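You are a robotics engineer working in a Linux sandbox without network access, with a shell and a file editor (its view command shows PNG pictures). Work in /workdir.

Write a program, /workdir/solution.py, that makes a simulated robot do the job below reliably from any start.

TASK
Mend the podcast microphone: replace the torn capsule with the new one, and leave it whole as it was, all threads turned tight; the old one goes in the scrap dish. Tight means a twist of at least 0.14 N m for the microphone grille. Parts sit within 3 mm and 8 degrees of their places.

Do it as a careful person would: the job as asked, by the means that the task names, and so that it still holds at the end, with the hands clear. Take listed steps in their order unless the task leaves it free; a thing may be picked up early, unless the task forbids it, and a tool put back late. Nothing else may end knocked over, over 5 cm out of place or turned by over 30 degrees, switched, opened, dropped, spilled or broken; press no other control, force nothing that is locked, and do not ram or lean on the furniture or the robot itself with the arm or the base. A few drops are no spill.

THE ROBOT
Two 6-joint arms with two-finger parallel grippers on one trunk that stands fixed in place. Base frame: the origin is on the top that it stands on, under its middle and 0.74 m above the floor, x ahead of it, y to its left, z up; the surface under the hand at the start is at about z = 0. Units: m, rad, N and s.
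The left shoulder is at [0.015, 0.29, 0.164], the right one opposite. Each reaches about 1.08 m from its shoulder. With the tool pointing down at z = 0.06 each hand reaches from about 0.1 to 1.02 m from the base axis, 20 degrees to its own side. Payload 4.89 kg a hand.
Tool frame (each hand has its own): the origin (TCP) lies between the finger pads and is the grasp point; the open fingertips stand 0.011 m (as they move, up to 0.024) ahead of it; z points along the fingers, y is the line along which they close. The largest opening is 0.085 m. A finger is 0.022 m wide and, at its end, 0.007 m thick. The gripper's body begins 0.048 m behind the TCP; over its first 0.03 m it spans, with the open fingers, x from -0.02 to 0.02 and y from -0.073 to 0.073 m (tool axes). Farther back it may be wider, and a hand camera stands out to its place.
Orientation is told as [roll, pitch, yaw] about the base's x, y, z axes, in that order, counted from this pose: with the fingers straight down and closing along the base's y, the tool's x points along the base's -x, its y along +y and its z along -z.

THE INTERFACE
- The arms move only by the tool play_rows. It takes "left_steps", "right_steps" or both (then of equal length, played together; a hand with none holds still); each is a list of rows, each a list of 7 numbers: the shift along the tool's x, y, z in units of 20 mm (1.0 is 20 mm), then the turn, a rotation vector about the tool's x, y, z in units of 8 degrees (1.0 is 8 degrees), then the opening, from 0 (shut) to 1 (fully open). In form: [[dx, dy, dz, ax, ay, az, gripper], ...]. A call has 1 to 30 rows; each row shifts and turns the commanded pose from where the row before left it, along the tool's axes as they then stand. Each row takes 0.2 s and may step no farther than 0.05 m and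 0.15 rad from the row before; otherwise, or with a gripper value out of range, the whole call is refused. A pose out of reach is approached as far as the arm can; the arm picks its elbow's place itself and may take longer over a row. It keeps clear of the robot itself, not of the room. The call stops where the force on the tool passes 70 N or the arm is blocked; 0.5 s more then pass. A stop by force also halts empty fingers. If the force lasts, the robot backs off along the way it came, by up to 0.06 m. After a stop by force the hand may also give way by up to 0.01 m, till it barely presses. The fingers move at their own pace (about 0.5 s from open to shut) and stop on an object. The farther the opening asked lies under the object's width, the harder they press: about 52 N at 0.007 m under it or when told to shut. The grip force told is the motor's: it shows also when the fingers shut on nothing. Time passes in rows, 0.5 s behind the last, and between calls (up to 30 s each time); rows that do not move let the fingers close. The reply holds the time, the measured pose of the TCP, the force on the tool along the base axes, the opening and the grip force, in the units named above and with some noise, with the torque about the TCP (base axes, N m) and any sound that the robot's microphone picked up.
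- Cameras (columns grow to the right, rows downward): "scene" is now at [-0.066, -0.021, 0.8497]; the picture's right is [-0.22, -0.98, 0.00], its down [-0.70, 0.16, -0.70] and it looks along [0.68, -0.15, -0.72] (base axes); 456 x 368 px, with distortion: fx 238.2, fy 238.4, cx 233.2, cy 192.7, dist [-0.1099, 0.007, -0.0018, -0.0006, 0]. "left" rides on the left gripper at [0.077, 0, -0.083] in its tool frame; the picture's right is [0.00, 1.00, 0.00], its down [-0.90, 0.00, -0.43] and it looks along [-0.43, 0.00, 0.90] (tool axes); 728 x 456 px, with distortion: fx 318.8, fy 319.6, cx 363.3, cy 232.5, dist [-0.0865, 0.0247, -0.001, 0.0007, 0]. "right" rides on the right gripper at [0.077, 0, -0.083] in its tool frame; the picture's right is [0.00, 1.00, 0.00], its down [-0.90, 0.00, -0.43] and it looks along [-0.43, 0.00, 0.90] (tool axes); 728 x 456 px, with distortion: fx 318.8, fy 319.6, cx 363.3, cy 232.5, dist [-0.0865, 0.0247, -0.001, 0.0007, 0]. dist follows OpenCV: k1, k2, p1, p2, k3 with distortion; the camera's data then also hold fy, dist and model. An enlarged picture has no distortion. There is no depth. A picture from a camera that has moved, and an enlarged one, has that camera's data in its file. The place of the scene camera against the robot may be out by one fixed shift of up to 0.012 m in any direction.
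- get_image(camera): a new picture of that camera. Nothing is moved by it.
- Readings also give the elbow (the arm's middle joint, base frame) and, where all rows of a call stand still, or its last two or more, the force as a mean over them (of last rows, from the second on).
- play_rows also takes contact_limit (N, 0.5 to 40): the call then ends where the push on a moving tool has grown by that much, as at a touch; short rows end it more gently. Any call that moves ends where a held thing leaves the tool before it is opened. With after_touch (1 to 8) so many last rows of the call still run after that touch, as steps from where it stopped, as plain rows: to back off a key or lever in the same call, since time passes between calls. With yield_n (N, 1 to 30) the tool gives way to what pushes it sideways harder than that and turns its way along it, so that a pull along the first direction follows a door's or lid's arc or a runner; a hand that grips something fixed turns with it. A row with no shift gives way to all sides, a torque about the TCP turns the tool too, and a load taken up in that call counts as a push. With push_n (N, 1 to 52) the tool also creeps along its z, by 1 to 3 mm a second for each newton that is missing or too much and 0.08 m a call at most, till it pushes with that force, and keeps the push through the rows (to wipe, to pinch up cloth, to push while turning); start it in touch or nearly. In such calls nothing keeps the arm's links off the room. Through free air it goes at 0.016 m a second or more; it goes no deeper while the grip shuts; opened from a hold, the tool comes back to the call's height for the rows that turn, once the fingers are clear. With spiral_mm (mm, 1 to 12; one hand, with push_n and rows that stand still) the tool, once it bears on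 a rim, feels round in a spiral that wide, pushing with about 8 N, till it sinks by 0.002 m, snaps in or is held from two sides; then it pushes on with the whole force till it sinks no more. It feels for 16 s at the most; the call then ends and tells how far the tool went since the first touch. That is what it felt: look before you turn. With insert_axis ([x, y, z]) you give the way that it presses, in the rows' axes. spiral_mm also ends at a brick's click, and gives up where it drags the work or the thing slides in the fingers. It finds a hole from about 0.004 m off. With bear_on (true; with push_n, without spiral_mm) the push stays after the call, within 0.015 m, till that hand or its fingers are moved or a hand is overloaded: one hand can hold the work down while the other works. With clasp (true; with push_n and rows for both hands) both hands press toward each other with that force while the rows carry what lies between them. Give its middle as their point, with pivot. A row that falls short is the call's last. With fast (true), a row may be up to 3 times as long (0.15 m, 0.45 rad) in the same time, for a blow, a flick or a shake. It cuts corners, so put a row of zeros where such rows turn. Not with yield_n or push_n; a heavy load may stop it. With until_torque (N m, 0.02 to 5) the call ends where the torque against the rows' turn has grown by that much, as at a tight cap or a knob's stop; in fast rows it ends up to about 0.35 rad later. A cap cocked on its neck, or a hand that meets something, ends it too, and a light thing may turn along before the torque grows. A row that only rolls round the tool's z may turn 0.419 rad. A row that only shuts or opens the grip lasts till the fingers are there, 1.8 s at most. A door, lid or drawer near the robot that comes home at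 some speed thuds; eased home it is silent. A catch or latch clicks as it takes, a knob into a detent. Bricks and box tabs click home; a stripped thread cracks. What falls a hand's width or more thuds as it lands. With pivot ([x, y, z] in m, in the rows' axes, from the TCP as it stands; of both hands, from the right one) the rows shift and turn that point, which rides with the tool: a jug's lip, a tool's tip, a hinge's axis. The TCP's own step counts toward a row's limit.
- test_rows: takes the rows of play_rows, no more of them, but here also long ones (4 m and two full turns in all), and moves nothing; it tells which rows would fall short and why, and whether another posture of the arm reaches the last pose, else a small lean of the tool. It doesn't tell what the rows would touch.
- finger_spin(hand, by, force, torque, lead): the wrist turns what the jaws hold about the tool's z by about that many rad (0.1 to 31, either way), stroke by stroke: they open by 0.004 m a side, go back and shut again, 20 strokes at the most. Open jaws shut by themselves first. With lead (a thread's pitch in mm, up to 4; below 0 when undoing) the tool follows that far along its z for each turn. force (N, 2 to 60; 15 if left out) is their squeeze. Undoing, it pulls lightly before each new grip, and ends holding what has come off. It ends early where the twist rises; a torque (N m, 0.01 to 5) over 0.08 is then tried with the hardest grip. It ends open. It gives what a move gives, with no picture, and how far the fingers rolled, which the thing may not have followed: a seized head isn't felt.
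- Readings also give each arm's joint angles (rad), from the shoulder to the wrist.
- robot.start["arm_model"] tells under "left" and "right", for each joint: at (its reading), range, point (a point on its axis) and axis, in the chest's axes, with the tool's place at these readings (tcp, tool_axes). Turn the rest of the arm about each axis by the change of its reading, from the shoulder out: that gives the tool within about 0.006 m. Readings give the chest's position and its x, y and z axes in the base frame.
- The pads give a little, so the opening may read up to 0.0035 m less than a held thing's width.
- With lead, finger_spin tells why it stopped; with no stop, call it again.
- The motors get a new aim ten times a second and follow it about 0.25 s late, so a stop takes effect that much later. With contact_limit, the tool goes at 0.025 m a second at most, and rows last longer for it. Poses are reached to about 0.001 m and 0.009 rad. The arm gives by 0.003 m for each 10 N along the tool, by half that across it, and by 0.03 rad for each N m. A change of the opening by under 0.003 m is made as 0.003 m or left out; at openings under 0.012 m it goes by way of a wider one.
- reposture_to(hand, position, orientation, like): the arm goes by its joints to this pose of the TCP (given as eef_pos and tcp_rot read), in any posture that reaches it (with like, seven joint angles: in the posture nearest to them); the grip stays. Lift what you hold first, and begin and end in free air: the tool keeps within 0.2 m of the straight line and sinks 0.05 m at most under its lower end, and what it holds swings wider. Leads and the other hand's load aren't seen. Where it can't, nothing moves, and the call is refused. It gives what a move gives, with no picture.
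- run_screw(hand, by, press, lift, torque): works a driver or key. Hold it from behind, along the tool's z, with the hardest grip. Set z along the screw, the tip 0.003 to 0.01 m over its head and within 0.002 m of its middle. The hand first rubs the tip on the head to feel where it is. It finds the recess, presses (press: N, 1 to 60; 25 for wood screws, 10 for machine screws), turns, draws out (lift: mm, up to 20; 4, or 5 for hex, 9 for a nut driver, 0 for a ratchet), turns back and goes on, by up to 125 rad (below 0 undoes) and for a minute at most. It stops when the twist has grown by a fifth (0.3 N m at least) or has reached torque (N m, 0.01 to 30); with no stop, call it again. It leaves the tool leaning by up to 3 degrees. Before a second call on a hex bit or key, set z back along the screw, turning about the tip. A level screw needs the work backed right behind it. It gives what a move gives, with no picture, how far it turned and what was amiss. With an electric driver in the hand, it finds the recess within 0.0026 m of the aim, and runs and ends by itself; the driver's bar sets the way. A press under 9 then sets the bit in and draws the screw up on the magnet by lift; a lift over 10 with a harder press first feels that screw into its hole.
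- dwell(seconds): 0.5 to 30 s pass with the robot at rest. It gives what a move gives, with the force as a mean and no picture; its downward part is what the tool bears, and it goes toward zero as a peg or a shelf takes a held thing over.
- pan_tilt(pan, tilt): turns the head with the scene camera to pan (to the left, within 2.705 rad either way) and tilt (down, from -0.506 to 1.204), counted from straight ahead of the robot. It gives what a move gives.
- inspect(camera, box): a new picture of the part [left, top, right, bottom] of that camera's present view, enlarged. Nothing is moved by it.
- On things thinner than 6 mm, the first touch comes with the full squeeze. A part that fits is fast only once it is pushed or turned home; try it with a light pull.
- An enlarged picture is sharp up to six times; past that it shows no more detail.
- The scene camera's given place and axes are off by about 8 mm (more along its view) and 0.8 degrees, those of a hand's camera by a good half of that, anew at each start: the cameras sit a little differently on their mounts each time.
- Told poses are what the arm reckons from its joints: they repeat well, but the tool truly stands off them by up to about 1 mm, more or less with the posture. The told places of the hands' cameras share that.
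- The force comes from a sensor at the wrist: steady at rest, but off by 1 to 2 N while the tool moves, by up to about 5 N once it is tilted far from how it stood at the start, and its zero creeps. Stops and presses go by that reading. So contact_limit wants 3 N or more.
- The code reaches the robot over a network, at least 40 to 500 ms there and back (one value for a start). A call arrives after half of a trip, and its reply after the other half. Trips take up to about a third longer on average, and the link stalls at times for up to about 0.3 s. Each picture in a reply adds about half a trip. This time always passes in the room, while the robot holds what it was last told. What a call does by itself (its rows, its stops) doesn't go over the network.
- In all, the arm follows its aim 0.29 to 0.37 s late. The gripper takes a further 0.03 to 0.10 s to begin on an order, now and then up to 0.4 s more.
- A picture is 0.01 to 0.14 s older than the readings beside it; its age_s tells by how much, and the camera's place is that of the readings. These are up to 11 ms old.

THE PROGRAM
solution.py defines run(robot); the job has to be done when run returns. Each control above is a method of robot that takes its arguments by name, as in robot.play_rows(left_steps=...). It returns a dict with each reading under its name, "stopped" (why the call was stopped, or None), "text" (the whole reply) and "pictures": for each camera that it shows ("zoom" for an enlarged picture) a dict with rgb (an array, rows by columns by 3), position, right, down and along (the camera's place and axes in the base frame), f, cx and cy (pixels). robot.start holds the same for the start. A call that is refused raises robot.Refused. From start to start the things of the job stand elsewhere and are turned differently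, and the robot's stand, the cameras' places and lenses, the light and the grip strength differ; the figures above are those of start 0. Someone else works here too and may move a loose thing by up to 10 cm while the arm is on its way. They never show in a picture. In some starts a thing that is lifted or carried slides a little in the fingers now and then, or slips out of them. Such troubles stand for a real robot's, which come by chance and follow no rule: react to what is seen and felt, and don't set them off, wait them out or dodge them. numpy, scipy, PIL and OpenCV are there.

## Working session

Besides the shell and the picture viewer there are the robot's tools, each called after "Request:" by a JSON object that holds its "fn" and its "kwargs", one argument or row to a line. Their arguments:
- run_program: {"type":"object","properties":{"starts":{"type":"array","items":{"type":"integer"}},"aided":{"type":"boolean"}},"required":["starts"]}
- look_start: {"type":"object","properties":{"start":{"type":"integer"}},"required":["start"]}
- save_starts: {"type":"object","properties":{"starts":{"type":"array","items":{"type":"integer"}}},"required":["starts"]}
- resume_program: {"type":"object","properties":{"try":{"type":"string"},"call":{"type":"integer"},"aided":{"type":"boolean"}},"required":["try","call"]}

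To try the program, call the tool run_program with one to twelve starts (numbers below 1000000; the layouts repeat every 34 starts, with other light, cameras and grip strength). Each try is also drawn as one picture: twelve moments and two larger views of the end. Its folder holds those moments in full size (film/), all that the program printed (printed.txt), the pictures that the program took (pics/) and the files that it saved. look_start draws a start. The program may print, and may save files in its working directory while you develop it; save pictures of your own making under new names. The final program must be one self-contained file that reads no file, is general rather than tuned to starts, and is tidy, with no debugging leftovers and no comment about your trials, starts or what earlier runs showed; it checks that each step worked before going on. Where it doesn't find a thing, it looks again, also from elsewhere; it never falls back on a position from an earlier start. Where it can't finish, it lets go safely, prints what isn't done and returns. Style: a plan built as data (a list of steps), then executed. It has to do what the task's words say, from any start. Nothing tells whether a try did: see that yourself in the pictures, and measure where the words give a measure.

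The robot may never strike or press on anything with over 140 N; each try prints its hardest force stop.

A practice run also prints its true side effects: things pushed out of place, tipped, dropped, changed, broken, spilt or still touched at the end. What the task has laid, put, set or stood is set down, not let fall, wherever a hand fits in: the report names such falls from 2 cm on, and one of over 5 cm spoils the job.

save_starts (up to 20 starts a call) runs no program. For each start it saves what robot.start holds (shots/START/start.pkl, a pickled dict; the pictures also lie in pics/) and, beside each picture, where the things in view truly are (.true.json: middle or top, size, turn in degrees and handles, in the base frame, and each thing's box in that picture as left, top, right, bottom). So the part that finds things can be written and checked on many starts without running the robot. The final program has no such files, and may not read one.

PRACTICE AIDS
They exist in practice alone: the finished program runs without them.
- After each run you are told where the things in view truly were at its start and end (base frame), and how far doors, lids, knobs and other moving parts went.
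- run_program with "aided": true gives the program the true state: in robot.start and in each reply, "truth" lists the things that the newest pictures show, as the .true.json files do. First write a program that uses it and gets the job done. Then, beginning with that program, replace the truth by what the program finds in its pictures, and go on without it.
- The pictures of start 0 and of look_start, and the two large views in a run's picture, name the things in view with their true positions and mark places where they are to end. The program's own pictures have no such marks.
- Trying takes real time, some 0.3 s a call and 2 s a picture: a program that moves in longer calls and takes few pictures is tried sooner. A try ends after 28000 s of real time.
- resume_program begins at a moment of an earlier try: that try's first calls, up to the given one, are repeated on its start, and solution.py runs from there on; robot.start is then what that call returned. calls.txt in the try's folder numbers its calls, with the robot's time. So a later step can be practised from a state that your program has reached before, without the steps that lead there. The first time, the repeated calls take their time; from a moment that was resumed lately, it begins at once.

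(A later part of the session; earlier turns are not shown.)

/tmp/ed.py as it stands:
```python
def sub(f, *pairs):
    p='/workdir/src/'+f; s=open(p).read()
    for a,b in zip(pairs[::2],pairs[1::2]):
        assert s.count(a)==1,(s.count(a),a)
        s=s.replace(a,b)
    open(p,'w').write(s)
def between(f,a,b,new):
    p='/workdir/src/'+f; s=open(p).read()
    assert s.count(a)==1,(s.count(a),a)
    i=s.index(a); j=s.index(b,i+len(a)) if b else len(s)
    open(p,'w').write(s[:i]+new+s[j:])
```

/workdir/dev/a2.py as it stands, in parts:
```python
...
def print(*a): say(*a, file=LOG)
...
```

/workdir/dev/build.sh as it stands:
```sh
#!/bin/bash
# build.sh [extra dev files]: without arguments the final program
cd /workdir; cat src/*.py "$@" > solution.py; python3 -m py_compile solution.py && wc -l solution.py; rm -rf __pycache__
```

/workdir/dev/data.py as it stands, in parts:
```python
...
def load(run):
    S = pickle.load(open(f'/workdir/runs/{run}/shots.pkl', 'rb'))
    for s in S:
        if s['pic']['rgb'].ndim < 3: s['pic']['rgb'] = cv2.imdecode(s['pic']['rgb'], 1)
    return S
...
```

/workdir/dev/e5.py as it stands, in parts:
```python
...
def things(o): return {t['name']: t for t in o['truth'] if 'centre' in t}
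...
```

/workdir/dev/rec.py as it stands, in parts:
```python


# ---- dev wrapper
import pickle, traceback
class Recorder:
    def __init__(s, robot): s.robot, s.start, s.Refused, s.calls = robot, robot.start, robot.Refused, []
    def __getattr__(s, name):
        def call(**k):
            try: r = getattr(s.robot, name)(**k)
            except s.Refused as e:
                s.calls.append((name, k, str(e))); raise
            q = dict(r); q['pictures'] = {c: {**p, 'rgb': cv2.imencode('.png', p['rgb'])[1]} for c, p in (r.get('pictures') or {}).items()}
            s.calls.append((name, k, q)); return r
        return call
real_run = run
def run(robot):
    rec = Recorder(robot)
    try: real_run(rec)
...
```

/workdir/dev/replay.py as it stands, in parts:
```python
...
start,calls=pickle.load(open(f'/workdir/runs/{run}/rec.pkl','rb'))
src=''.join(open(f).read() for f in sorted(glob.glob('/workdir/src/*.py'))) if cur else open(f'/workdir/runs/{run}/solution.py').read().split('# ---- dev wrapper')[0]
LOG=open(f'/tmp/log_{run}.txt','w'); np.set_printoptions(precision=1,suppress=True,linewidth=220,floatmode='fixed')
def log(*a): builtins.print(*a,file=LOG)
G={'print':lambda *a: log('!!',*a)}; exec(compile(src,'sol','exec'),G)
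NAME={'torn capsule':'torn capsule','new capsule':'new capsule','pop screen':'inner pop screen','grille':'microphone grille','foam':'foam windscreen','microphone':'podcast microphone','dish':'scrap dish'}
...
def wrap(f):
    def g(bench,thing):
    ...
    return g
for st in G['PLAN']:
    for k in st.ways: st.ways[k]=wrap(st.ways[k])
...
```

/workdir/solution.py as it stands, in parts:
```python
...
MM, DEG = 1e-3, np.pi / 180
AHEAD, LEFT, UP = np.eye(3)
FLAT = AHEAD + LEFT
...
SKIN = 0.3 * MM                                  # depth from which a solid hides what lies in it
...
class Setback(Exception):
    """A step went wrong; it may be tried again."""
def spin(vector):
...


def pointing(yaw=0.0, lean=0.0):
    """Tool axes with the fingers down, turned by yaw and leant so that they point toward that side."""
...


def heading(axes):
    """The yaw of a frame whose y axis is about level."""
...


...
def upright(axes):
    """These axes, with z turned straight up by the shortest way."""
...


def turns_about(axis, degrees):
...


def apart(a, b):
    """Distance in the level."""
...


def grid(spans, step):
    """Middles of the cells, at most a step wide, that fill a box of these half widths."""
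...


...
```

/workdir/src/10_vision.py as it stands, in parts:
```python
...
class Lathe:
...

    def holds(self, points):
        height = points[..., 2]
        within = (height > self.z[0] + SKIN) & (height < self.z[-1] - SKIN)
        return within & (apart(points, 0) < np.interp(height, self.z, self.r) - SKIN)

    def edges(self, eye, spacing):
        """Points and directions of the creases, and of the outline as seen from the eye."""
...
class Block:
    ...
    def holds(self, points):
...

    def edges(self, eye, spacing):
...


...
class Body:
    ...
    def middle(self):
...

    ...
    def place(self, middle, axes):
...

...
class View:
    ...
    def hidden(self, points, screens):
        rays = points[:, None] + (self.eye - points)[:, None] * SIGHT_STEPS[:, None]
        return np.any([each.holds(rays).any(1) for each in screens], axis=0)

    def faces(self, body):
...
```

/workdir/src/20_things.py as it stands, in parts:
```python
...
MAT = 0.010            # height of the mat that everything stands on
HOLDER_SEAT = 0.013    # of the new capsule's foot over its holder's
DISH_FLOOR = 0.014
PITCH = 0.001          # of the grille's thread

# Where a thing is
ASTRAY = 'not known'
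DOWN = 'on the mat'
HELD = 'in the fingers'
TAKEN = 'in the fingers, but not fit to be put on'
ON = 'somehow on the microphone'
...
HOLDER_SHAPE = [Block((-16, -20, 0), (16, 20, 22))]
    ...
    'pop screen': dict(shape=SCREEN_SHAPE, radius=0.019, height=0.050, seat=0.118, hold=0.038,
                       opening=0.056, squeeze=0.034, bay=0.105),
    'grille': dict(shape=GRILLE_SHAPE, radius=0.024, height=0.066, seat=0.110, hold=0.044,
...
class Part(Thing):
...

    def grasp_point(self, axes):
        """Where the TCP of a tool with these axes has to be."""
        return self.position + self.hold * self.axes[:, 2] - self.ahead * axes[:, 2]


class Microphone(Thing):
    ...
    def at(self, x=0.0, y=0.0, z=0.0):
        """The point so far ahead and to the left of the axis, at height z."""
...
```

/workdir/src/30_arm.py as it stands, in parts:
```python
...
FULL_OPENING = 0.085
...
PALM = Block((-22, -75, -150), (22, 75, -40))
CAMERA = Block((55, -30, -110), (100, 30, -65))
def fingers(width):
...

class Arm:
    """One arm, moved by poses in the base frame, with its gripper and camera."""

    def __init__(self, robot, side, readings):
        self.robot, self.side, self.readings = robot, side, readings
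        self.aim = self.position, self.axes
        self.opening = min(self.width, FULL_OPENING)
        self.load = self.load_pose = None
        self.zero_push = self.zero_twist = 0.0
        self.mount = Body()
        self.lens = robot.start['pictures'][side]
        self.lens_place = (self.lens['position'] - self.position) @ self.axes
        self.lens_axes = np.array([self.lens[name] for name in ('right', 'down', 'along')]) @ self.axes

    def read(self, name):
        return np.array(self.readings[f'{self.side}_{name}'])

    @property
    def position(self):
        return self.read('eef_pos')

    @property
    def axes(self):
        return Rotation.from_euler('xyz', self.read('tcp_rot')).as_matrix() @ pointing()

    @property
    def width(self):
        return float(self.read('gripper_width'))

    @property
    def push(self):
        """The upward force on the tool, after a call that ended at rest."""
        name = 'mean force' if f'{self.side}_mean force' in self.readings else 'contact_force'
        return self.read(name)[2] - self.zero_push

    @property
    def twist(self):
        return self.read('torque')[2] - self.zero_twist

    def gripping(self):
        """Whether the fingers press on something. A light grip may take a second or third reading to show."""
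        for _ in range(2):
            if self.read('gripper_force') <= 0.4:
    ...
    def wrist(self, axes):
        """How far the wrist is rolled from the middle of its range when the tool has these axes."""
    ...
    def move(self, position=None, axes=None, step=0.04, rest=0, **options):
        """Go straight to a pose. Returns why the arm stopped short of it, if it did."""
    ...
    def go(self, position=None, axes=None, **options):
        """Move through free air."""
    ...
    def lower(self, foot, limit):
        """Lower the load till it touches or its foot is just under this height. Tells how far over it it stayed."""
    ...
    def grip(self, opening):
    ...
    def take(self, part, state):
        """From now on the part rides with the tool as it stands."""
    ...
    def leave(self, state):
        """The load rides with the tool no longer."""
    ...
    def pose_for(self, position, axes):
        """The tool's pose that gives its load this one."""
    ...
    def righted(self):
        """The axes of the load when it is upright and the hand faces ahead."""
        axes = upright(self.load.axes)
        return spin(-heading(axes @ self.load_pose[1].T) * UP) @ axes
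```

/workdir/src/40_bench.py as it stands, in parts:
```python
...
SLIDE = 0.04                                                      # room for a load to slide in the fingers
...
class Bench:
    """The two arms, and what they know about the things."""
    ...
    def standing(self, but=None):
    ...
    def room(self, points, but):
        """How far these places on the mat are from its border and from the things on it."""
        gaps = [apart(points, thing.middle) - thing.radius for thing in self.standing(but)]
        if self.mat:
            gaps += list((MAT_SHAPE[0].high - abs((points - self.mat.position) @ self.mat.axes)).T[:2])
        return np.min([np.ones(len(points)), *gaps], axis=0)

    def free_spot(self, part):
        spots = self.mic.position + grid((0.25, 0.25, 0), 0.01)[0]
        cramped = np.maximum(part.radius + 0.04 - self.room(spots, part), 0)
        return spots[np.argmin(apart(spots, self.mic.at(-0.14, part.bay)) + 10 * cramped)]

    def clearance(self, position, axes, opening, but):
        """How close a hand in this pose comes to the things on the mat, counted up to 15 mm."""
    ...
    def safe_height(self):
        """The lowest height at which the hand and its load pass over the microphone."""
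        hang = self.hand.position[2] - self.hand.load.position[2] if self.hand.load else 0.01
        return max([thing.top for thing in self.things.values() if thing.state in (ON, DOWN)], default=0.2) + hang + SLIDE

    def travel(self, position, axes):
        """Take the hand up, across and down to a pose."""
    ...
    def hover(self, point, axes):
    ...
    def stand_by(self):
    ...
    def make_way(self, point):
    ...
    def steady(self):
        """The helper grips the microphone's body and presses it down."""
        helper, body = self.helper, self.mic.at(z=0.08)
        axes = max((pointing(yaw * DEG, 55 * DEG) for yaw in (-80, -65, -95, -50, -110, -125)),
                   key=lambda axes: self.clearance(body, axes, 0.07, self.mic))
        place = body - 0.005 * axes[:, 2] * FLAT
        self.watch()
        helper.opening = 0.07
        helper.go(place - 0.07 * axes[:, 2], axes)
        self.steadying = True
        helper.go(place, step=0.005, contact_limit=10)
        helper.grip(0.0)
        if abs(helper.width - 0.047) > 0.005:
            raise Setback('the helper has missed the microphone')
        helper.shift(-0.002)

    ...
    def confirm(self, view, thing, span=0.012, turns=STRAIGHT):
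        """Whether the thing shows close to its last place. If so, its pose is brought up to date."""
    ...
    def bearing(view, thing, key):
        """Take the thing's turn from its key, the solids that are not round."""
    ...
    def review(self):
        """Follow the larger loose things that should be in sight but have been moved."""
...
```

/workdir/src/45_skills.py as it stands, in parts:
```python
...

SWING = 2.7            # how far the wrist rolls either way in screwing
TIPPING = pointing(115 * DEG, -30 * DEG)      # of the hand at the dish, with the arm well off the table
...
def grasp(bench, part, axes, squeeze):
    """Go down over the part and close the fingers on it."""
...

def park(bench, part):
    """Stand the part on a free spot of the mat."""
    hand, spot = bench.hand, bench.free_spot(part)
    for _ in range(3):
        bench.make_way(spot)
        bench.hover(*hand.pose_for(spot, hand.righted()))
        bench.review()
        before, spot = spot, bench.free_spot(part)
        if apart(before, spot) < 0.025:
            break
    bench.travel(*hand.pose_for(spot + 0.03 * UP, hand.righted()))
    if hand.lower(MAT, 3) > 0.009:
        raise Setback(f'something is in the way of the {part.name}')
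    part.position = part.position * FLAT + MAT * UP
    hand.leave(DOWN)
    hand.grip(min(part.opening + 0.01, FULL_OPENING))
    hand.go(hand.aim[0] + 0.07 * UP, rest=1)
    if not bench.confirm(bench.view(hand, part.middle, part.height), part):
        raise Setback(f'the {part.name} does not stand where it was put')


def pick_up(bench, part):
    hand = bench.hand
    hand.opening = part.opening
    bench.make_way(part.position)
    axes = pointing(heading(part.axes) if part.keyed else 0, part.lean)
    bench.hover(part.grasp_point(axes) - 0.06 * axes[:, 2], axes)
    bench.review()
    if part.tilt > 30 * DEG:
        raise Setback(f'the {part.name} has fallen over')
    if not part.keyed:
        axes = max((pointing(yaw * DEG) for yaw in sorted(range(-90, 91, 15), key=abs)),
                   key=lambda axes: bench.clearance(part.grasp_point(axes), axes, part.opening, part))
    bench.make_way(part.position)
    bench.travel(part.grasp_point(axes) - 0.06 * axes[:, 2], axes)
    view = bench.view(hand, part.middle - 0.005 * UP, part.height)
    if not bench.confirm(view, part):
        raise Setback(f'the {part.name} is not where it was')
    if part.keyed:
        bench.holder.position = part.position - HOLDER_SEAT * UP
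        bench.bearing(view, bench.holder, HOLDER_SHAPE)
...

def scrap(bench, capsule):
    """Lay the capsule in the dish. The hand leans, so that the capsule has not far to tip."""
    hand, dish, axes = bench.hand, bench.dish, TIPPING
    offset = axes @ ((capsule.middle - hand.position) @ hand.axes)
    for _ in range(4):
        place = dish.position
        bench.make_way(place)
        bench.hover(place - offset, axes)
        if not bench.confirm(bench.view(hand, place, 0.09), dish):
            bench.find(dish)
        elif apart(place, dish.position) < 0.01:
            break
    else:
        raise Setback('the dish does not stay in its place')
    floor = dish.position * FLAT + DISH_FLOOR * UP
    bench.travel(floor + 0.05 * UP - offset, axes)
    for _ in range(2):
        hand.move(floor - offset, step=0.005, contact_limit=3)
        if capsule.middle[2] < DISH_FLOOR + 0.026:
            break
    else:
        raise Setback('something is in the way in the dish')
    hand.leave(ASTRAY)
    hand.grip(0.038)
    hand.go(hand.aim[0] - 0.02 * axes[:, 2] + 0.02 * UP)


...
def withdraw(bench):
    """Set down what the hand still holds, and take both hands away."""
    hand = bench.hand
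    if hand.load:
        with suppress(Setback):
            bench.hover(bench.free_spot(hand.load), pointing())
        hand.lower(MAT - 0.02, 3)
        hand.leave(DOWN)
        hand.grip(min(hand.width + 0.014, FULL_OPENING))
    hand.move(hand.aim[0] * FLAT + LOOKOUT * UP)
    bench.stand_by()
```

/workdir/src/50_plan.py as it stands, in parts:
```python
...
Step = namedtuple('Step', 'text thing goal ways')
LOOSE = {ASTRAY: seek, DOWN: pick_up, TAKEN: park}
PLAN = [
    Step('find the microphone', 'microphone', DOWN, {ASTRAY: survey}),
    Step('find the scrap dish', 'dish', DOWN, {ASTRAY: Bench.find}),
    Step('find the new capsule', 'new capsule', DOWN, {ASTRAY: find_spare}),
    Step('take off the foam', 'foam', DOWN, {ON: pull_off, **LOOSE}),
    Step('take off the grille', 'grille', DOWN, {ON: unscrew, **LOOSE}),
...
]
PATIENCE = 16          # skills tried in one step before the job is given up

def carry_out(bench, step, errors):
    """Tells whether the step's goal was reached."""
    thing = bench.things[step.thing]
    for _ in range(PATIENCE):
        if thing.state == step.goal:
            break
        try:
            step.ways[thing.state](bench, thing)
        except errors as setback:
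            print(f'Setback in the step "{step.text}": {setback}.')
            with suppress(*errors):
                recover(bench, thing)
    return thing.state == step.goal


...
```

View /tmp/s.png

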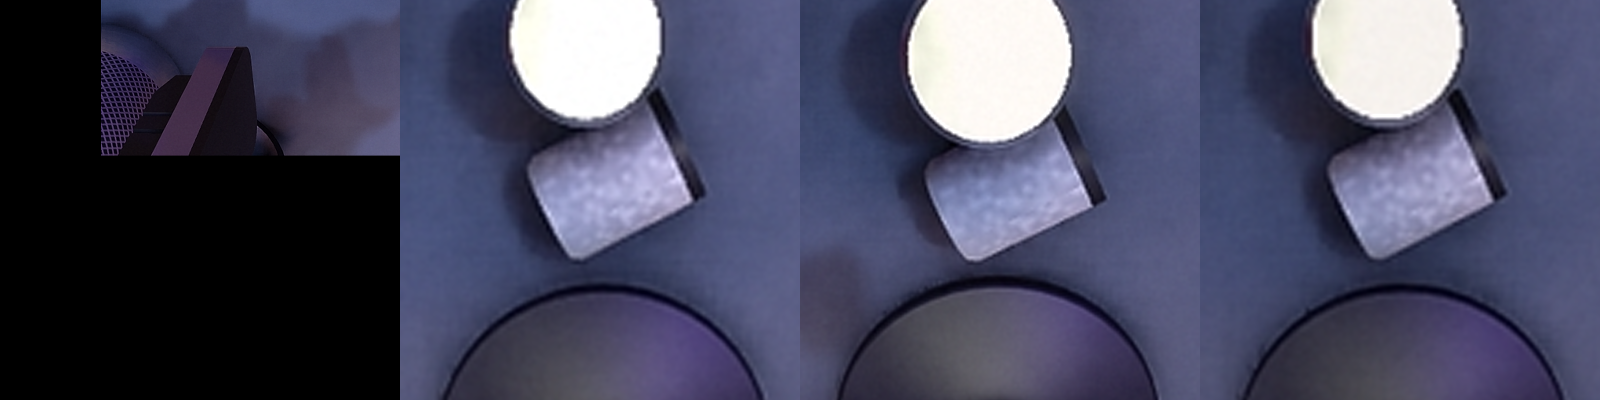

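```bash
cd /workdir; cp -r src dev/src_029; python3 - <<'E'
exec(open('/workdir/dev/ed.py').read())
sub('10_vision.py',
'''    def holds(self, points):
        height = points[..., 2]
        within = (height > self.z[0] + SKIN) & (height < self.z[-1] - SKIN)
        return within & (apart(points, 0) < np.interp(height, self.z, self.r) - SKIN)
''','''    def depth(self, points):
        """How deep the points lie in the solid; outside it, that is less than zero."""
        height = points[..., 2]
        ends = np.minimum(height - self.z[0], self.z[-1] - height)
        return np.minimum(ends, np.interp(height, self.z, self.r) - apart(points, 0))
''',
'''    def holds(self, points):
        return ((points > self.low + SKIN) & (points < self.high - SKIN)).all(-1)
''','''    def depth(self, points):
        return np.minimum(points - self.low, self.high - points).min(-1)
''',
'''    def holds(self, points):
        return self.solid.holds((points - self.shift) @ self.axes)
''','''    def depth(self, points):
        return self.solid.depth((points - self.shift) @ self.axes)
''',
'''    def holds(self, points):
        local = (points - self.position) @ self.axes
        return np.any([solid.holds(local) for solid in self.solids], axis=0)
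''','''    def depth(self, points):
        local = (points - self.position) @ self.axes
        return np.max([solid.depth(local) for solid in self.solids], axis=0)
''',
'''        return np.any([each.holds(rays).any(1) for each in screens], axis=0)
''','''        return np.any([each.depth(rays).max(1) > SKIN for each in screens], axis=0)
''')
sub('20_things.py',
'''PITCH = 0.001          # of the grille's thread
''','''PITCH = 0.001          # of the grille's thread
LEFT_BAY = 0.15        # the place in the row of parked parts where the hand has room to swing
''',
"opening=0.056, squeeze=0.034, bay=0.105),","opening=0.056, squeeze=0.034, bay=LEFT_BAY),",
'''    @property
    def top(self):
        return self.position[2] + self.height

''','''    @property
    def lying(self):
        return self.tilt > 45 * DEG

    @property
    def top(self):
        return self.middle[2] + self.rise(self.axes)

    @property
    def spread(self):
        """The radius of the room that it takes on the mat."""
        return np.hypot(self.radius, self.lying * self.height / 2)

    def rise(self, axes):
        """How high the middle is over the lowest point when the thing has these axes."""
        return abs(axes[2, 2]) * self.height / 2 + apart(axes[:, 2], 0) * self.radius

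''',
'''    def grasp_point(self, axes):
        """Where the TCP of a tool with these axes has to be."""
        return self.position + self.hold * self.axes[:, 2] - self.ahead * axes[:, 2]
''','''    def grips(self):
        """The tool axes with which it can be taken from the mat, the better ones first."""
        if not self.lying:
            yaws = [heading(self.axes)] if self.keyed else DEG * np.array(sorted(range(-90, 91, 15), key=abs))
            return [pointing(yaw, self.lean) for yaw in yaws]
        axis = self.axes[:, 2]
        yaw = np.arctan2(-axis[1], -axis[0])
        across = [pointing(yaw), pointing(yaw + np.pi)]
        if self.keyed:
            return across
        swinging = [pointing(yaw, SWING_FROM)] if abs(yaw - SWING_YAW) < 30 * DEG else []
        return swinging + [spin(roll) @ axes for roll in turns_about(axis, (0, -20, 20)) for axes in across]

    def grasp_point(self, axes):
        """Where the TCP of a tool with these axes has to be."""
        point = self.position + self.hold * self.axes[:, 2]
        return point - (max(MAT + 0.024 - point[2], 0.012) if self.lying else self.ahead) * axes[:, 2]
''',
'''# Where a thing is
''','''# A fallen part is laid with its top to the left; then the hand swings it up from the one lean to the other
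SWING_YAW, SWING_FROM, SWING_TO = -90 * DEG, 35 * DEG, -40 * DEG

# Where a thing is
''')
sub('30_arm.py',
'''class Arm:
''','''def clearance(position, axes, opening, things):
    """How close a hand in this pose comes to the things, counted up to 15 mm."""
    hull = np.vstack([block.edges(None, 0.01)[0] for block in (PALM, CAMERA, *fingers(opening))])
    return min([0.015] + [-thing.depth(position + hull @ axes.T).max() for thing in things])


class Arm:
''',
'''        return spin(-heading(axes @ self.load_pose[1].T) * UP) @ axes
''','''        return spin(-heading(axes @ self.load_pose[1].T) * UP) @ axes

    def resting(self):
        """The axes that the load is set down with, and the bay for that: upright, swung up or laid ready for it."""
        toward_camera, _, along_fingers = self.load_pose[1][:, 2]
        if along_fingers < -0.8:
            return self.righted(), self.load.bay
        tool = pointing(SWING_YAW, SWING_TO) if along_fingers < -0.3 else pointing(np.sign(toward_camera) * SWING_YAW)
        return tool @ self.load_pose[1], LEFT_BAY
''')
between('40_bench.py','    def free_spot(self, part):','    # ways','''    def free_spot(self, part, bay):
        spots = self.mic.position + grid((0.25, 0.25, 0), 0.01)[0]
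        cramped = np.maximum(part.radius + 0.045 - self.room(spots, part), 0)
        return spots[np.argmin(apart(spots, self.mic.at(-0.14, bay)) + 10 * cramped)]

''')
sub('40_bench.py',
'apart(points, thing.middle) - thing.radius for thing in self.standing(but)]','apart(points, thing.middle) - thing.spread for thing in self.standing(but)]',
'''        hang = self.hand.position[2] - self.hand.load.position[2] if self.hand.load else 0.01
        return max([thing.top for thing in self.things.values() if thing.state in (ON, DOWN)], default=0.2) + hang + SLIDE
''','''        load = self.hand.load
        hang = self.hand.position[2] - load.middle[2] + load.rise(load.axes) if load else 0.01
        tops = [thing.top for thing in self.things.values() if thing.state in (ON, DOWN)]
        return max(tops, default=0.2) + hang + SLIDE
''',
'key=lambda axes: self.clearance(body, axes, 0.07, self.mic))','key=lambda axes: clearance(body, axes, 0.07, self.standing(self.mic)))')
between('45_skills.py','def park(bench, part):','def scrap(bench','''def park(bench, part):
    """Set the part down on a free spot of the mat."""
    hand = bench.hand
    axes, bay = hand.resting()
    spot = bench.free_spot(part, bay)
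    for _ in range(3):
        bench.make_way(spot)
        bench.hover(*hand.pose_for(spot, axes))
        bench.review()
        before, spot = spot, bench.free_spot(part, bay)
        if apart(before, spot) < 0.025:
            break
    foot = spot + part.rise(axes) * UP - part.height / 2 * axes[:, 2]
    bench.travel(*hand.pose_for(foot + 0.03 * UP, axes))
    if hand.lower(foot[2], 3) > 0.009:
        raise Setback(f'something is in the way of the {part.name}')
    axes = part.axes if part.lying else upright(part.axes)
    part.place(part.middle * FLAT + (MAT + part.rise(axes)) * UP, axes)
    hand.leave(DOWN)
    hand.grip(min(part.opening + 0.01, FULL_OPENING))
    hand.go(hand.aim[0] + 0.07 * UP, rest=1)
    if not bench.confirm(bench.view(hand, part.middle, part.height), part):
        raise Setback(f'the {part.name} is not where it was put')


def pick_up(bench, part, state=HELD):
    """Take a part from the mat. If it has fallen against another, that one is taken away first."""
    hand = bench.hand
    hand.opening = part.opening
    bench.make_way(part.position)
    axes = pointing() if part.lying else part.grips()[0]
    bench.hover(part.grasp_point(axes) - 0.06 * axes[:, 2], axes)
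    bench.review()
    if part.lying:
        if part.name == 'new capsule':
            raise Setback('the new capsule has fallen over')
        bench.confirm(bench.view(hand, part.middle, part.height), part, turns=turns_about(UP, (0, 180)))

    def gap(axes, things=bench.standing(part)):
        return clearance(part.grasp_point(axes), axes, part.opening, things)

    axes = max((axes for axes in part.grips() if abs(hand.wrist(axes)) < ROLL), key=gap)
    for other in bench.standing(part) if part.lying else []:
        if isinstance(other, Part) and not other.keyed and not other.lying and gap(axes, [other]) < 0.002:
            return pick_up(bench, other, TAKEN)
    bench.make_way(part.position)
    bench.hover(part.grasp_point(axes) - 0.06 * axes[:, 2], axes)
    bench.travel(part.grasp_point(axes) - 0.06 * axes[:, 2], axes)
    view = bench.view(hand, part.middle - 0.005 * UP, part.height)
    if not bench.confirm(view, part):
        raise Setback(f'the {part.name} is not where it was')
    if part.name == 'new capsule':
        bench.holder.position = part.position - HOLDER_SEAT * UP
        bench.bearing(view, bench.holder, HOLDER_SHAPE)
        part.axes = bench.holder.axes
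        axes = part.grips()[0]
    part.rest = part.position, part.axes
    grasp(bench, part, axes, part.squeeze)
    hand.take(part, TAKEN if part.lying and not part.keyed else state)
    hand.go(hand.aim[0] + 0.02 * UP, step=0.01)


''')
s=open('src/45_skills.py').read()
s=s.replace("SWING = 2.7            # how far the wrist rolls either way in screwing","ROLL = 2.7             # how far the wrist rolls either way").replace('-SWING','-ROLL').replace('(SWING)','(ROLL)').replace('(SWING,','(ROLL,')
s=s.replace("bench.hover(bench.free_spot(hand.load), pointing())","bench.hover(bench.free_spot(hand.load, hand.load.bay), pointing())")
open('src/45_skills.py','w').write(s)
sub('50_plan.py','''    """Tells whether the step's goal was reached."""
    thing = bench.things[step.thing]
    for _ in range(PATIENCE):
        if thing.state == step.goal:
            break
        try:
''','''    """Work on the step's thing, or first on what the hand holds. Tells whether the goal was reached."""
    for _ in range(PATIENCE):
        if bench.things[step.thing].state == step.goal:
            return True
        thing = bench.hand.load or bench.things[step.thing]
        try:
''','''    return thing.state == step.goal
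''','''    return bench.things[step.thing].state == step.goal
''','PATIENCE = 16 ','PATIENCE = 24 ')
E
grep -n "SWING\|ROLL" src/*.py | cut -c1-140
cat > dev/exp_lie.py <<'E'


# ---- experiment
def knock(bench, part, rng):
    hand = bench.hand
    bench.stand_by()
    for _ in range(3):
        a = rng.uniform(0, 2 * np.pi); d = np.array([np.cos(a), np.sin(a), 0])
        p = part.position * FLAT + (part.top + 0.014) * UP
        hand.opening = 0.0
        bench.travel(p - (part.radius + 0.022) * d + 0.03 * UP, pointing())
        hand.move(p - (part.radius + 0.022) * d)
        hand.move(p + rng.uniform(0.0, 0.012) * d, step=0.02, rest=1)
        hand.move(hand.aim[0] * FLAT + 0.25 * UP, rest=1)
        t = truth_of(bench, part)
        if not t or t['tilt'] > 30: break
        part.position = np.array([*t['centre'][:2], MAT])
    print('KNOCKED', part.name, t and (np.round((t['centre'] - bench.mic.position) * 1e3).tolist(), t['tilt']))

def truth_of(bench, part):
    name = {'pop screen': 'inner pop screen', 'grille': 'microphone grille', 'foam': 'foam windscreen'}[part.name]
    return next((t for t in bench.hand.readings['truth'] if t['name'] == name and 'centre' in t), None)

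def run(robot):
    bench, errors = Bench(robot), (Setback, robot.Refused)
    rng = np.random.default_rng(int(robot.start['pictures']['right']['rgb'].sum()))
    if not all(carry_out(bench, step, errors) for step in PLAN[:6]): return
    for name in ('pop screen', 'pop screen', None, 'grille', 'grille', 'foam'):
        if not name:
            if not carry_out(bench, PLAN[8], errors): return print('FAILED put on')
            continue
        part = bench.things[name]
        knock(bench, part, rng); t0 = bench.hand.readings['time']
        ok = carry_out(bench, Step('get', name, HELD, LOOSE), errors)
        t = truth_of(bench, part)
        print('   ->', ok, round(bench.hand.readings['time'] - t0), 's, tilt', t and t['tilt'])
        if not ok or not t or t['tilt'] > 30: return
        part.state = TAKEN
        carry_out(bench, Step('park', name, DOWN, LOOSE), errors)
E
python3 - <<'E'
s=open('/workdir/dev/replay.py').read()
s=s.replace("if cur else open(f'/workdir/runs/{run}/solution.py').read().split('# ---- dev wrapper')[0]","if cur else open(f'/workdir/runs/{run}/solution.py').read().split('# ---- dev wrapper')[0]\nold=open(f'/workdir/runs/{run}/solution.py').read().split('# ---- dev wrapper')[0]\nif cur and '# ---- experiment' in old: src+='\\n'+old[old.index('# ---- experiment'):]")
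s=s.replace("for st in G['PLAN']:","for k in G['LOOSE']: G['LOOSE'][k]=wrap(G['LOOSE'][k])\nfor st in G['PLAN']:")
open('/workdir/dev/replay.py','w').write(s)
E
dev/build.sh; python3 dev/fake.py 2>&1 | tail -3 | cut -c1-200; timeout 400 python3 dev/replay.py 030_start54 cur; grep -c . /tmp/log_030_start54.txt; tail -5 /tmp/log_030_start54.txt | cut -c1-200
```

```text
src/20_things.py:12:SWING_YAW, SWING_FROM, SWING_TO = -90 * DEG, 35 * DEG, -40 * DEG
src/20_things.py:109:        swinging = [pointing(yaw, SWING_FROM)] if abs(yaw - SWING_YAW) < 30 * DEG else []
src/30_arm.py:230:        tool = pointing(SWING_YAW, SWING_TO) if along_fingers < -0.3 else pointing(np.sign(toward_camera) * SWING_YAW)
src/45_skills.py:5:ROLL = 2.7             # how far the wrist rolls either way
src/45_skills.py:109:    hand.roll_to(-ROLL)
src/45_skills.py:117:            hand.roll_to(-ROLL)
src/45_skills.py:119:        hand.roll_to(ROLL, pitch=PITCH)
src/45_skills.py:192:    axes = max((axes for axes in part.grips() if abs(hand.wrist(axes)) < ROLL), key=gap)
src/45_skills.py:323:        hand.roll_to(ROLL)
src/45_skills.py:331:        if hand.roll_to(-ROLL, pitch=PITCH, step=0.3, until_torque=0.1):
1356 solution.py
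Setback in the step "take off the foam": the helper has missed the microphone.
Not done: take off the foam; take off the grille; take off the pop screen; scrap the torn capsule; plug in the new capsule; put on the pop screen; screw on the grille; put on the foam.
36
136
!! Setback in the step "take off the pop screen": the right hand cannot reach its place.
   . #129 t196.1 r n7 [0.3949, 0.0398, 0.2494] [0.002, -0.003, 0.002] F [0.3, 0.0, 0.3] Tz 0.0 w 0.0385 g 18.0  
DIVERGED 130 inspect play_rows
END OF RECORD
cpu 25
```

```bash
cd /workdir; dev/build.sh dev/exp_lie.py dev/rec.py
```

```text
1415 solution.py
```

Request:
{"fn": "run_program", "kwargs": {
  "starts": [100,101,102,108,116,125],
  "aided": true
}}

```text
start 100: the program ran to its end; ended at 1399 s after 606 calls; force stops 1, the hardest at 78 N; side effects: none; picture: runs/035_start100/film.png
truly, at the start (base frame, m): foam windscreen middle [0.59, -0.015, 0.164], turned 90.0 degrees; new capsule middle [0.62, 0.185, 0.045], turned 90.0 degrees; microphone grille middle [0.59, -0.015, 0.153], turned 90.0 degrees; scrap dish top [0.61, -0.215, 0.014], turned 90.0 degrees; scrap dish middle [0.61, -0.215, 0.021], turned 90.0 degrees; podcast microphone middle [0.59, -0.015, 0.074], turned 90.0 degrees; podcast microphone tray middle [0.52, -0.015, 0.016], turned 90.0 degrees; reel deck zero button middle [0.592, -0.675, 0.154], slid to -0.0 (shut 0.0, open 0.002); reel deck stop button middle [0.634, -0.675, 0.154], slid to -0.0 (shut 0.0, open 0.002); reel deck play button middle [0.676, -0.675, 0.154], slid to -0.0 (shut 0.0, open 0.002)
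truly, at the end (base frame, m): inner pop screen middle [0.589, -0.015, 0.153], turned -99.0 degrees; foam windscreen middle [0.445, -0.121, 0.042], turned 13.0 degrees; new capsule middle [0.62, 0.185, 0.045], turned 90.0 degrees; microphone grille middle [0.335, -0.076, 0.028], turned -167.0 degrees; scrap dish top [0.61, -0.215, 0.014], turned 90.0 degrees; podcast microphone middle [0.589, -0.016, 0.074], turned 91.0 degrees; podcast microphone tray middle [0.52, -0.015, 0.016], turned 90.0 degrees; scrap dish middle [0.61, -0.215, 0.021], turned 90.0 degrees
truly, parts that move: reel deck zero button slides from 0 (shut) to 2 (open) mm: -0 at the start, -0 to -0 on the way, -0 at the end; reel deck stop button slides from 0 (shut) to 2 (open) mm: -0 at the start, -0 to -0 on the way, -0 at the end; reel deck play button slides from 0 (shut) to 2 (open) mm: -0 at the start, -0 to -0 on the way, -0 at the end
KNOCKED pop screen ([-101.0, 138.0, 19.0], 90)
   -> True 108 s, tilt 0
KNOCKED pop screen ([-162.0, 26.0, 25.0], 0)
   -> True 18 s, tilt 0
KNOCKED grille ([-253.0, -60.0, 18.0], 99)
Setback in the step "get": the grille is not where it was.
Setback in the step "get": the grille is not to be seen.
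Setback in the step "get": the grille is not to be seen.
Setback in the step "get": the grille is not to be seen.
Setback in the step "get": the grille is not to be seen.
Setback in the step "get": the grille is not to be seen.
Setback in the step "get": the grille is not to be seen.
Setback in the step "get": the grille is not to be seen.
Setback in the step "get": the grille is not to be seen.
Setback in the step "get": the grille is not to be seen.
Setback in the step "get": the grille is not to be seen.
Setback in the step "get": the grille is not to be seen.
Setback in the step "get": the grille is not to be seen.
Setback in the step "get": the grille is not to be seen.
Setback in the step "get": the grille is not to be seen.
Setback in the step "get": the grille is not to be seen.
Setback in the step "get": the grille is not to be seen.
Setback in the step "get": the grille is not to be seen.
Setback in the step "get": the grille is not to be seen.
Setback in the step "get": the grille is not to be seen.
Setback in the step "get": the grille is not to be seen.
Setback in the step "get": the grille is not to be seen.
Setback in the step "get": the grille is not to be seen.
Setback in the step "get": the grille is not to be seen.
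   -> False 845 s, tilt 99

start 101: the program ran to its end; ended at 849 s after 509 calls; force stops 0; side effects: none; picture: runs/035_start101/film.png
truly, at the start (base frame, m): foam windscreen middle [0.59, -0.015, 0.164], turned 90.0 degrees; new capsule middle [0.62, 0.185, 0.045], turned 90.0 degrees; microphone grille middle [0.59, -0.015, 0.153], turned 90.0 degrees; scrap dish top [0.61, -0.215, 0.014], turned 90.0 degrees; scrap dish middle [0.61, -0.215, 0.021], turned 90.0 degrees; podcast microphone middle [0.59, -0.015, 0.074], turned 90.0 degrees; podcast microphone tray middle [0.52, -0.015, 0.016], turned 90.0 degrees; microphone leaflet middle [0.178, -0.118, 0.133], turned 92.0 degrees
truly, at the end (base frame, m): inner pop screen middle [0.589, -0.016, 0.153], turned -8.0 degrees; foam windscreen middle [0.454, -0.121, 0.042], turned -31.0 degrees; new capsule middle [0.62, 0.185, 0.045], turned 90.0 degrees; microphone grille middle [0.444, -0.022, 0.043], turned 101.0 degrees; scrap dish top [0.61, -0.215, 0.014], turned 90.0 degrees; podcast microphone tray middle [0.52, -0.015, 0.016], turned 90.0 degrees; podcast microphone middle [0.589, -0.016, 0.074], turned 91.0 degrees; scrap dish middle [0.61, -0.215, 0.021], turned 90.0 degrees; microphone leaflet middle [0.178, -0.118, 0.133], turned 92.0 degrees
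KNOCKED pop screen ([-103.0, 137.0, 19.0], 90)
   -> True 97 s, tilt 0
KNOCKED pop screen ([-140.0, 90.0, 19.0], 90)
   -> True 89 s, tilt 0
KNOCKED grille ([-184.0, 29.0, 24.0], 90)
   -> True 87 s, tilt 0
KNOCKED grille ([-106.0, -34.0, 24.0], 90)
   -> True 126 s, tilt 0
KNOCKED foam ([-228.0, -119.0, 32.0], 0)
   -> True 14 s, tilt 0

start 102: the program ran to its end; ended at 837 s after 457 calls; force stops 0; side effects: none; picture: runs/035_start102/film.png
truly, at the start (base frame, m): foam windscreen middle [0.59, -0.065, 0.164], turned 90.0 degrees; new capsule middle [0.62, 0.135, 0.045], turned 90.0 degrees; microphone grille middle [0.59, -0.065, 0.153], turned 90.0 degrees; scrap dish top [0.61, -0.265, 0.014], turned 90.0 degrees; scrap dish middle [0.61, -0.265, 0.021], turned 90.0 degrees; podcast microphone middle [0.59, -0.065, 0.074], turned 90.0 degrees; podcast microphone tray middle [0.52, -0.065, 0.016], turned 90.0 degrees; microphone leaflet middle [0.205, -0.119, 0.133], turned 85.0 degrees
truly, at the end (base frame, m): inner pop screen middle [0.591, -0.066, 0.153], turned 146.0 degrees; foam windscreen middle [0.446, -0.173, 0.042], turned 15.0 degrees; new capsule middle [0.62, 0.135, 0.045], turned 90.0 degrees; microphone grille middle [0.445, -0.071, 0.043], turned -34.0 degrees; scrap dish top [0.61, -0.265, 0.014], turned 90.0 degrees; podcast microphone tray middle [0.52, -0.065, 0.016], turned 90.0 degrees; podcast microphone middle [0.591, -0.066, 0.074], turned 90.0 degrees; scrap dish middle [0.61, -0.265, 0.021], turned 90.0 degrees; microphone leaflet middle [0.205, -0.119, 0.133], turned 85.0 degrees
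KNOCKED pop screen ([-182.0, 170.0, 19.0], 90)
   -> True 97 s, tilt 0
KNOCKED pop screen ([-106.0, 128.0, 19.0], 90)
   -> True 106 s, tilt 0
KNOCKED grille ([-172.0, 29.0, 33.0], 0)
   -> True 18 s, tilt 0
KNOCKED grille ([-173.0, -32.0, 24.0], 90)
   -> True 100 s, tilt 0
KNOCKED foam ([-165.0, -138.0, 32.0], 0)
   -> True 16 s, tilt 0

start 108: the program ran to its end; ended at 1348 s after 698 calls; force stops 1, the hardest at 70 N; side effects: none; picture: runs/035_start108/film.png
truly, at the start (base frame, m): foam windscreen middle [0.59, -0.115, 0.164], turned 90.0 degrees; new capsule middle [0.62, 0.085, 0.045], turned 90.0 degrees; microphone grille middle [0.59, -0.115, 0.153], turned 90.0 degrees; scrap dish top [0.61, -0.315, 0.014], turned 90.0 degrees; podcast microphone middle [0.59, -0.115, 0.074], turned 90.0 degrees; microphone leaflet middle [0.194, -0.111, 0.133], turned 81.0 degrees; podcast microphone tray middle [0.52, -0.115, 0.016], turned 90.0 degrees; scrap dish middle [0.61, -0.315, 0.021], turned 90.0 degrees
truly, at the end (base frame, m): inner pop screen middle [0.588, -0.115, 0.153], turned -32.0 degrees; foam windscreen middle [0.443, -0.221, 0.042], turned 0.0 degrees; new capsule middle [0.62, 0.085, 0.045], turned 90.0 degrees; microphone grille middle [0.316, -0.119, 0.033], turned -178.0 degrees; scrap dish top [0.61, -0.315, 0.014], turned 90.0 degrees; podcast microphone middle [0.589, -0.115, 0.074], turned 90.0 degrees; podcast microphone tray middle [0.52, -0.115, 0.016], turned 90.0 degrees; scrap dish middle [0.61, -0.315, 0.021], turned 90.0 degrees; microphone leaflet middle [0.194, -0.111, 0.133], turned 81.0 degrees
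KNOCKED pop screen ([-99.0, 149.0, 19.0], 90)
   -> True 88 s, tilt 0
KNOCKED pop screen ([-139.0, 91.0, 19.0], 90)
Setback in the step "get": the pop screen is not where it was.
   -> True 100 s, tilt 0
KNOCKED grille ([-172.0, 34.0, 24.0], 90)
   -> True 81 s, tilt 0
KNOCKED grille ([-272.0, -3.0, 23.0], 180)
Setback in the step "get": the grille is not where it was.
Setback in the step "get": the grille is not where it was.
Setback in the step "get": the grille is not to be seen.
Setback in the step "get": the grille is not to be seen.
Setback in the step "get": the grille is not to be seen.
Setback in the step "get": the grille is not to be seen.
Setback in the step "get": the grille is not to be seen.
Setback in the step "get": the grille is not to be seen.
Setback in the step "get": the grille is not to be seen.
Setback in the step "get": the grille is not to be seen.
Setback in the step "get": the grille is not to be seen.
Setback in the step "get": the grille is not to be seen.
Setback in the step "get": the grille is not to be seen.
Setback in the step "get": the grille is not to be seen.
Setback in the step "get": the grille is not to be seen.
Setback in the step "get": the grille is not to be seen.
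Setback in the step "get": the grille is not to be seen.
Setback in the step "get": the grille is not to be seen.
Setback in the step "get": the grille is not to be seen.
Setback in the step "get": the grille is not to be seen.
Setback in the step "get": the grille is not to be seen.
Setback in the step "get": the grille is not to be seen.
Setback in the step "get": the grille is not to be seen.
   -> False 717 s, tilt 180

start 116: the program ran to its end; ended at 884 s after 487 calls; force stops 0; side effects: none; picture: runs/035_start116/film.png
truly, at the start (base frame, m): foam windscreen middle [0.54, -0.065, 0.164], turned 90.0 degrees; new capsule middle [0.57, 0.135, 0.045], turned 90.0 degrees; microphone grille middle [0.54, -0.065, 0.153], turned 90.0 degrees; scrap dish top [0.56, -0.265, 0.014], turned 90.0 degrees; scrap dish middle [0.56, -0.265, 0.021], turned 90.0 degrees; podcast microphone middle [0.54, -0.065, 0.074], turned 90.0 degrees; podcast microphone tray middle [0.47, -0.065, 0.016], turned 90.0 degrees; microphone leaflet middle [0.175, -0.01, 0.133], turned 93.0 degrees
truly, at the end (base frame, m): inner pop screen middle [0.538, -0.066, 0.153], turned 56.0 degrees; foam windscreen middle [0.392, -0.169, 0.042], turned -37.0 degrees; new capsule middle [0.57, 0.135, 0.045], turned 90.0 degrees; microphone grille middle [0.393, -0.069, 0.043], turned 168.0 degrees; scrap dish top [0.56, -0.265, 0.014], turned 90.0 degrees; podcast microphone tray middle [0.47, -0.065, 0.016], turned 90.0 degrees; podcast microphone middle [0.538, -0.066, 0.074], turned 90.0 degrees; scrap dish middle [0.56, -0.265, 0.021], turned 90.0 degrees; microphone leaflet middle [0.175, -0.01, 0.133], turned 93.0 degrees
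KNOCKED pop screen ([-139.0, 69.0, 19.0], 90)
   -> True 98 s, tilt 0
KNOCKED pop screen ([-142.0, 94.0, 19.0], 90)
   -> True 99 s, tilt 0
KNOCKED grille ([-191.0, -37.0, 24.0], 90)
   -> True 96 s, tilt 0
KNOCKED grille ([-204.0, 15.0, 24.0], 90)
   -> True 89 s, tilt 0
KNOCKED foam ([-158.0, -108.0, 32.0], 0)
   -> True 18 s, tilt 0

start 125: the program ran to its end; ended at 779 s after 500 calls; force stops 0; side effects: none; picture: runs/035_start125/film.png
truly, at the start (base frame, m): foam windscreen middle [0.59, -0.065, 0.164], turned 90.0 degrees; new capsule middle [0.62, 0.135, 0.045], turned 90.0 degrees; microphone grille middle [0.59, -0.065, 0.153], turned 90.0 degrees; scrap dish top [0.61, -0.265, 0.014], turned 90.0 degrees; microphone leaflet middle [0.182, -0.11, 0.133], turned 83.0 degrees; podcast microphone middle [0.59, -0.065, 0.074], turned 90.0 degrees; podcast microphone tray middle [0.52, -0.065, 0.016], turned 90.0 degrees; scrap dish middle [0.61, -0.265, 0.021], turned 90.0 degrees
truly, at the end (base frame, m): inner pop screen middle [0.589, -0.064, 0.153], turned 125.0 degrees; foam windscreen middle [0.444, -0.168, 0.042], turned -2.0 degrees; new capsule middle [0.62, 0.135, 0.045], turned 90.0 degrees; microphone grille middle [0.445, -0.068, 0.043], turned 61.0 degrees; scrap dish top [0.61, -0.265, 0.014], turned 90.0 degrees; podcast microphone tray middle [0.52, -0.065, 0.016], turned 90.0 degrees; podcast microphone middle [0.59, -0.064, 0.074], turned 90.0 degrees; scrap dish middle [0.61, -0.265, 0.021], turned 90.0 degrees; microphone leaflet middle [0.182, -0.11, 0.133], turned 83.0 degrees
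KNOCKED pop screen ([-119.0, 180.0, 19.0], 90)
Setback in the step "get": the pop screen is not where it was.
   -> True 110 s, tilt 0
KNOCKED pop screen ([-177.0, 268.0, 19.0], 90)
   -> True 52 s, tilt 0
KNOCKED grille ([-105.0, 12.0, 24.0], 90)
   -> True 82 s, tilt 0
KNOCKED grille ([-101.0, 110.0, 24.0], 90)
   -> True 78 s, tilt 0
KNOCKED foam ([-221.0, -202.0, 32.0], 0)
   -> True 14 s, tilt 0
```

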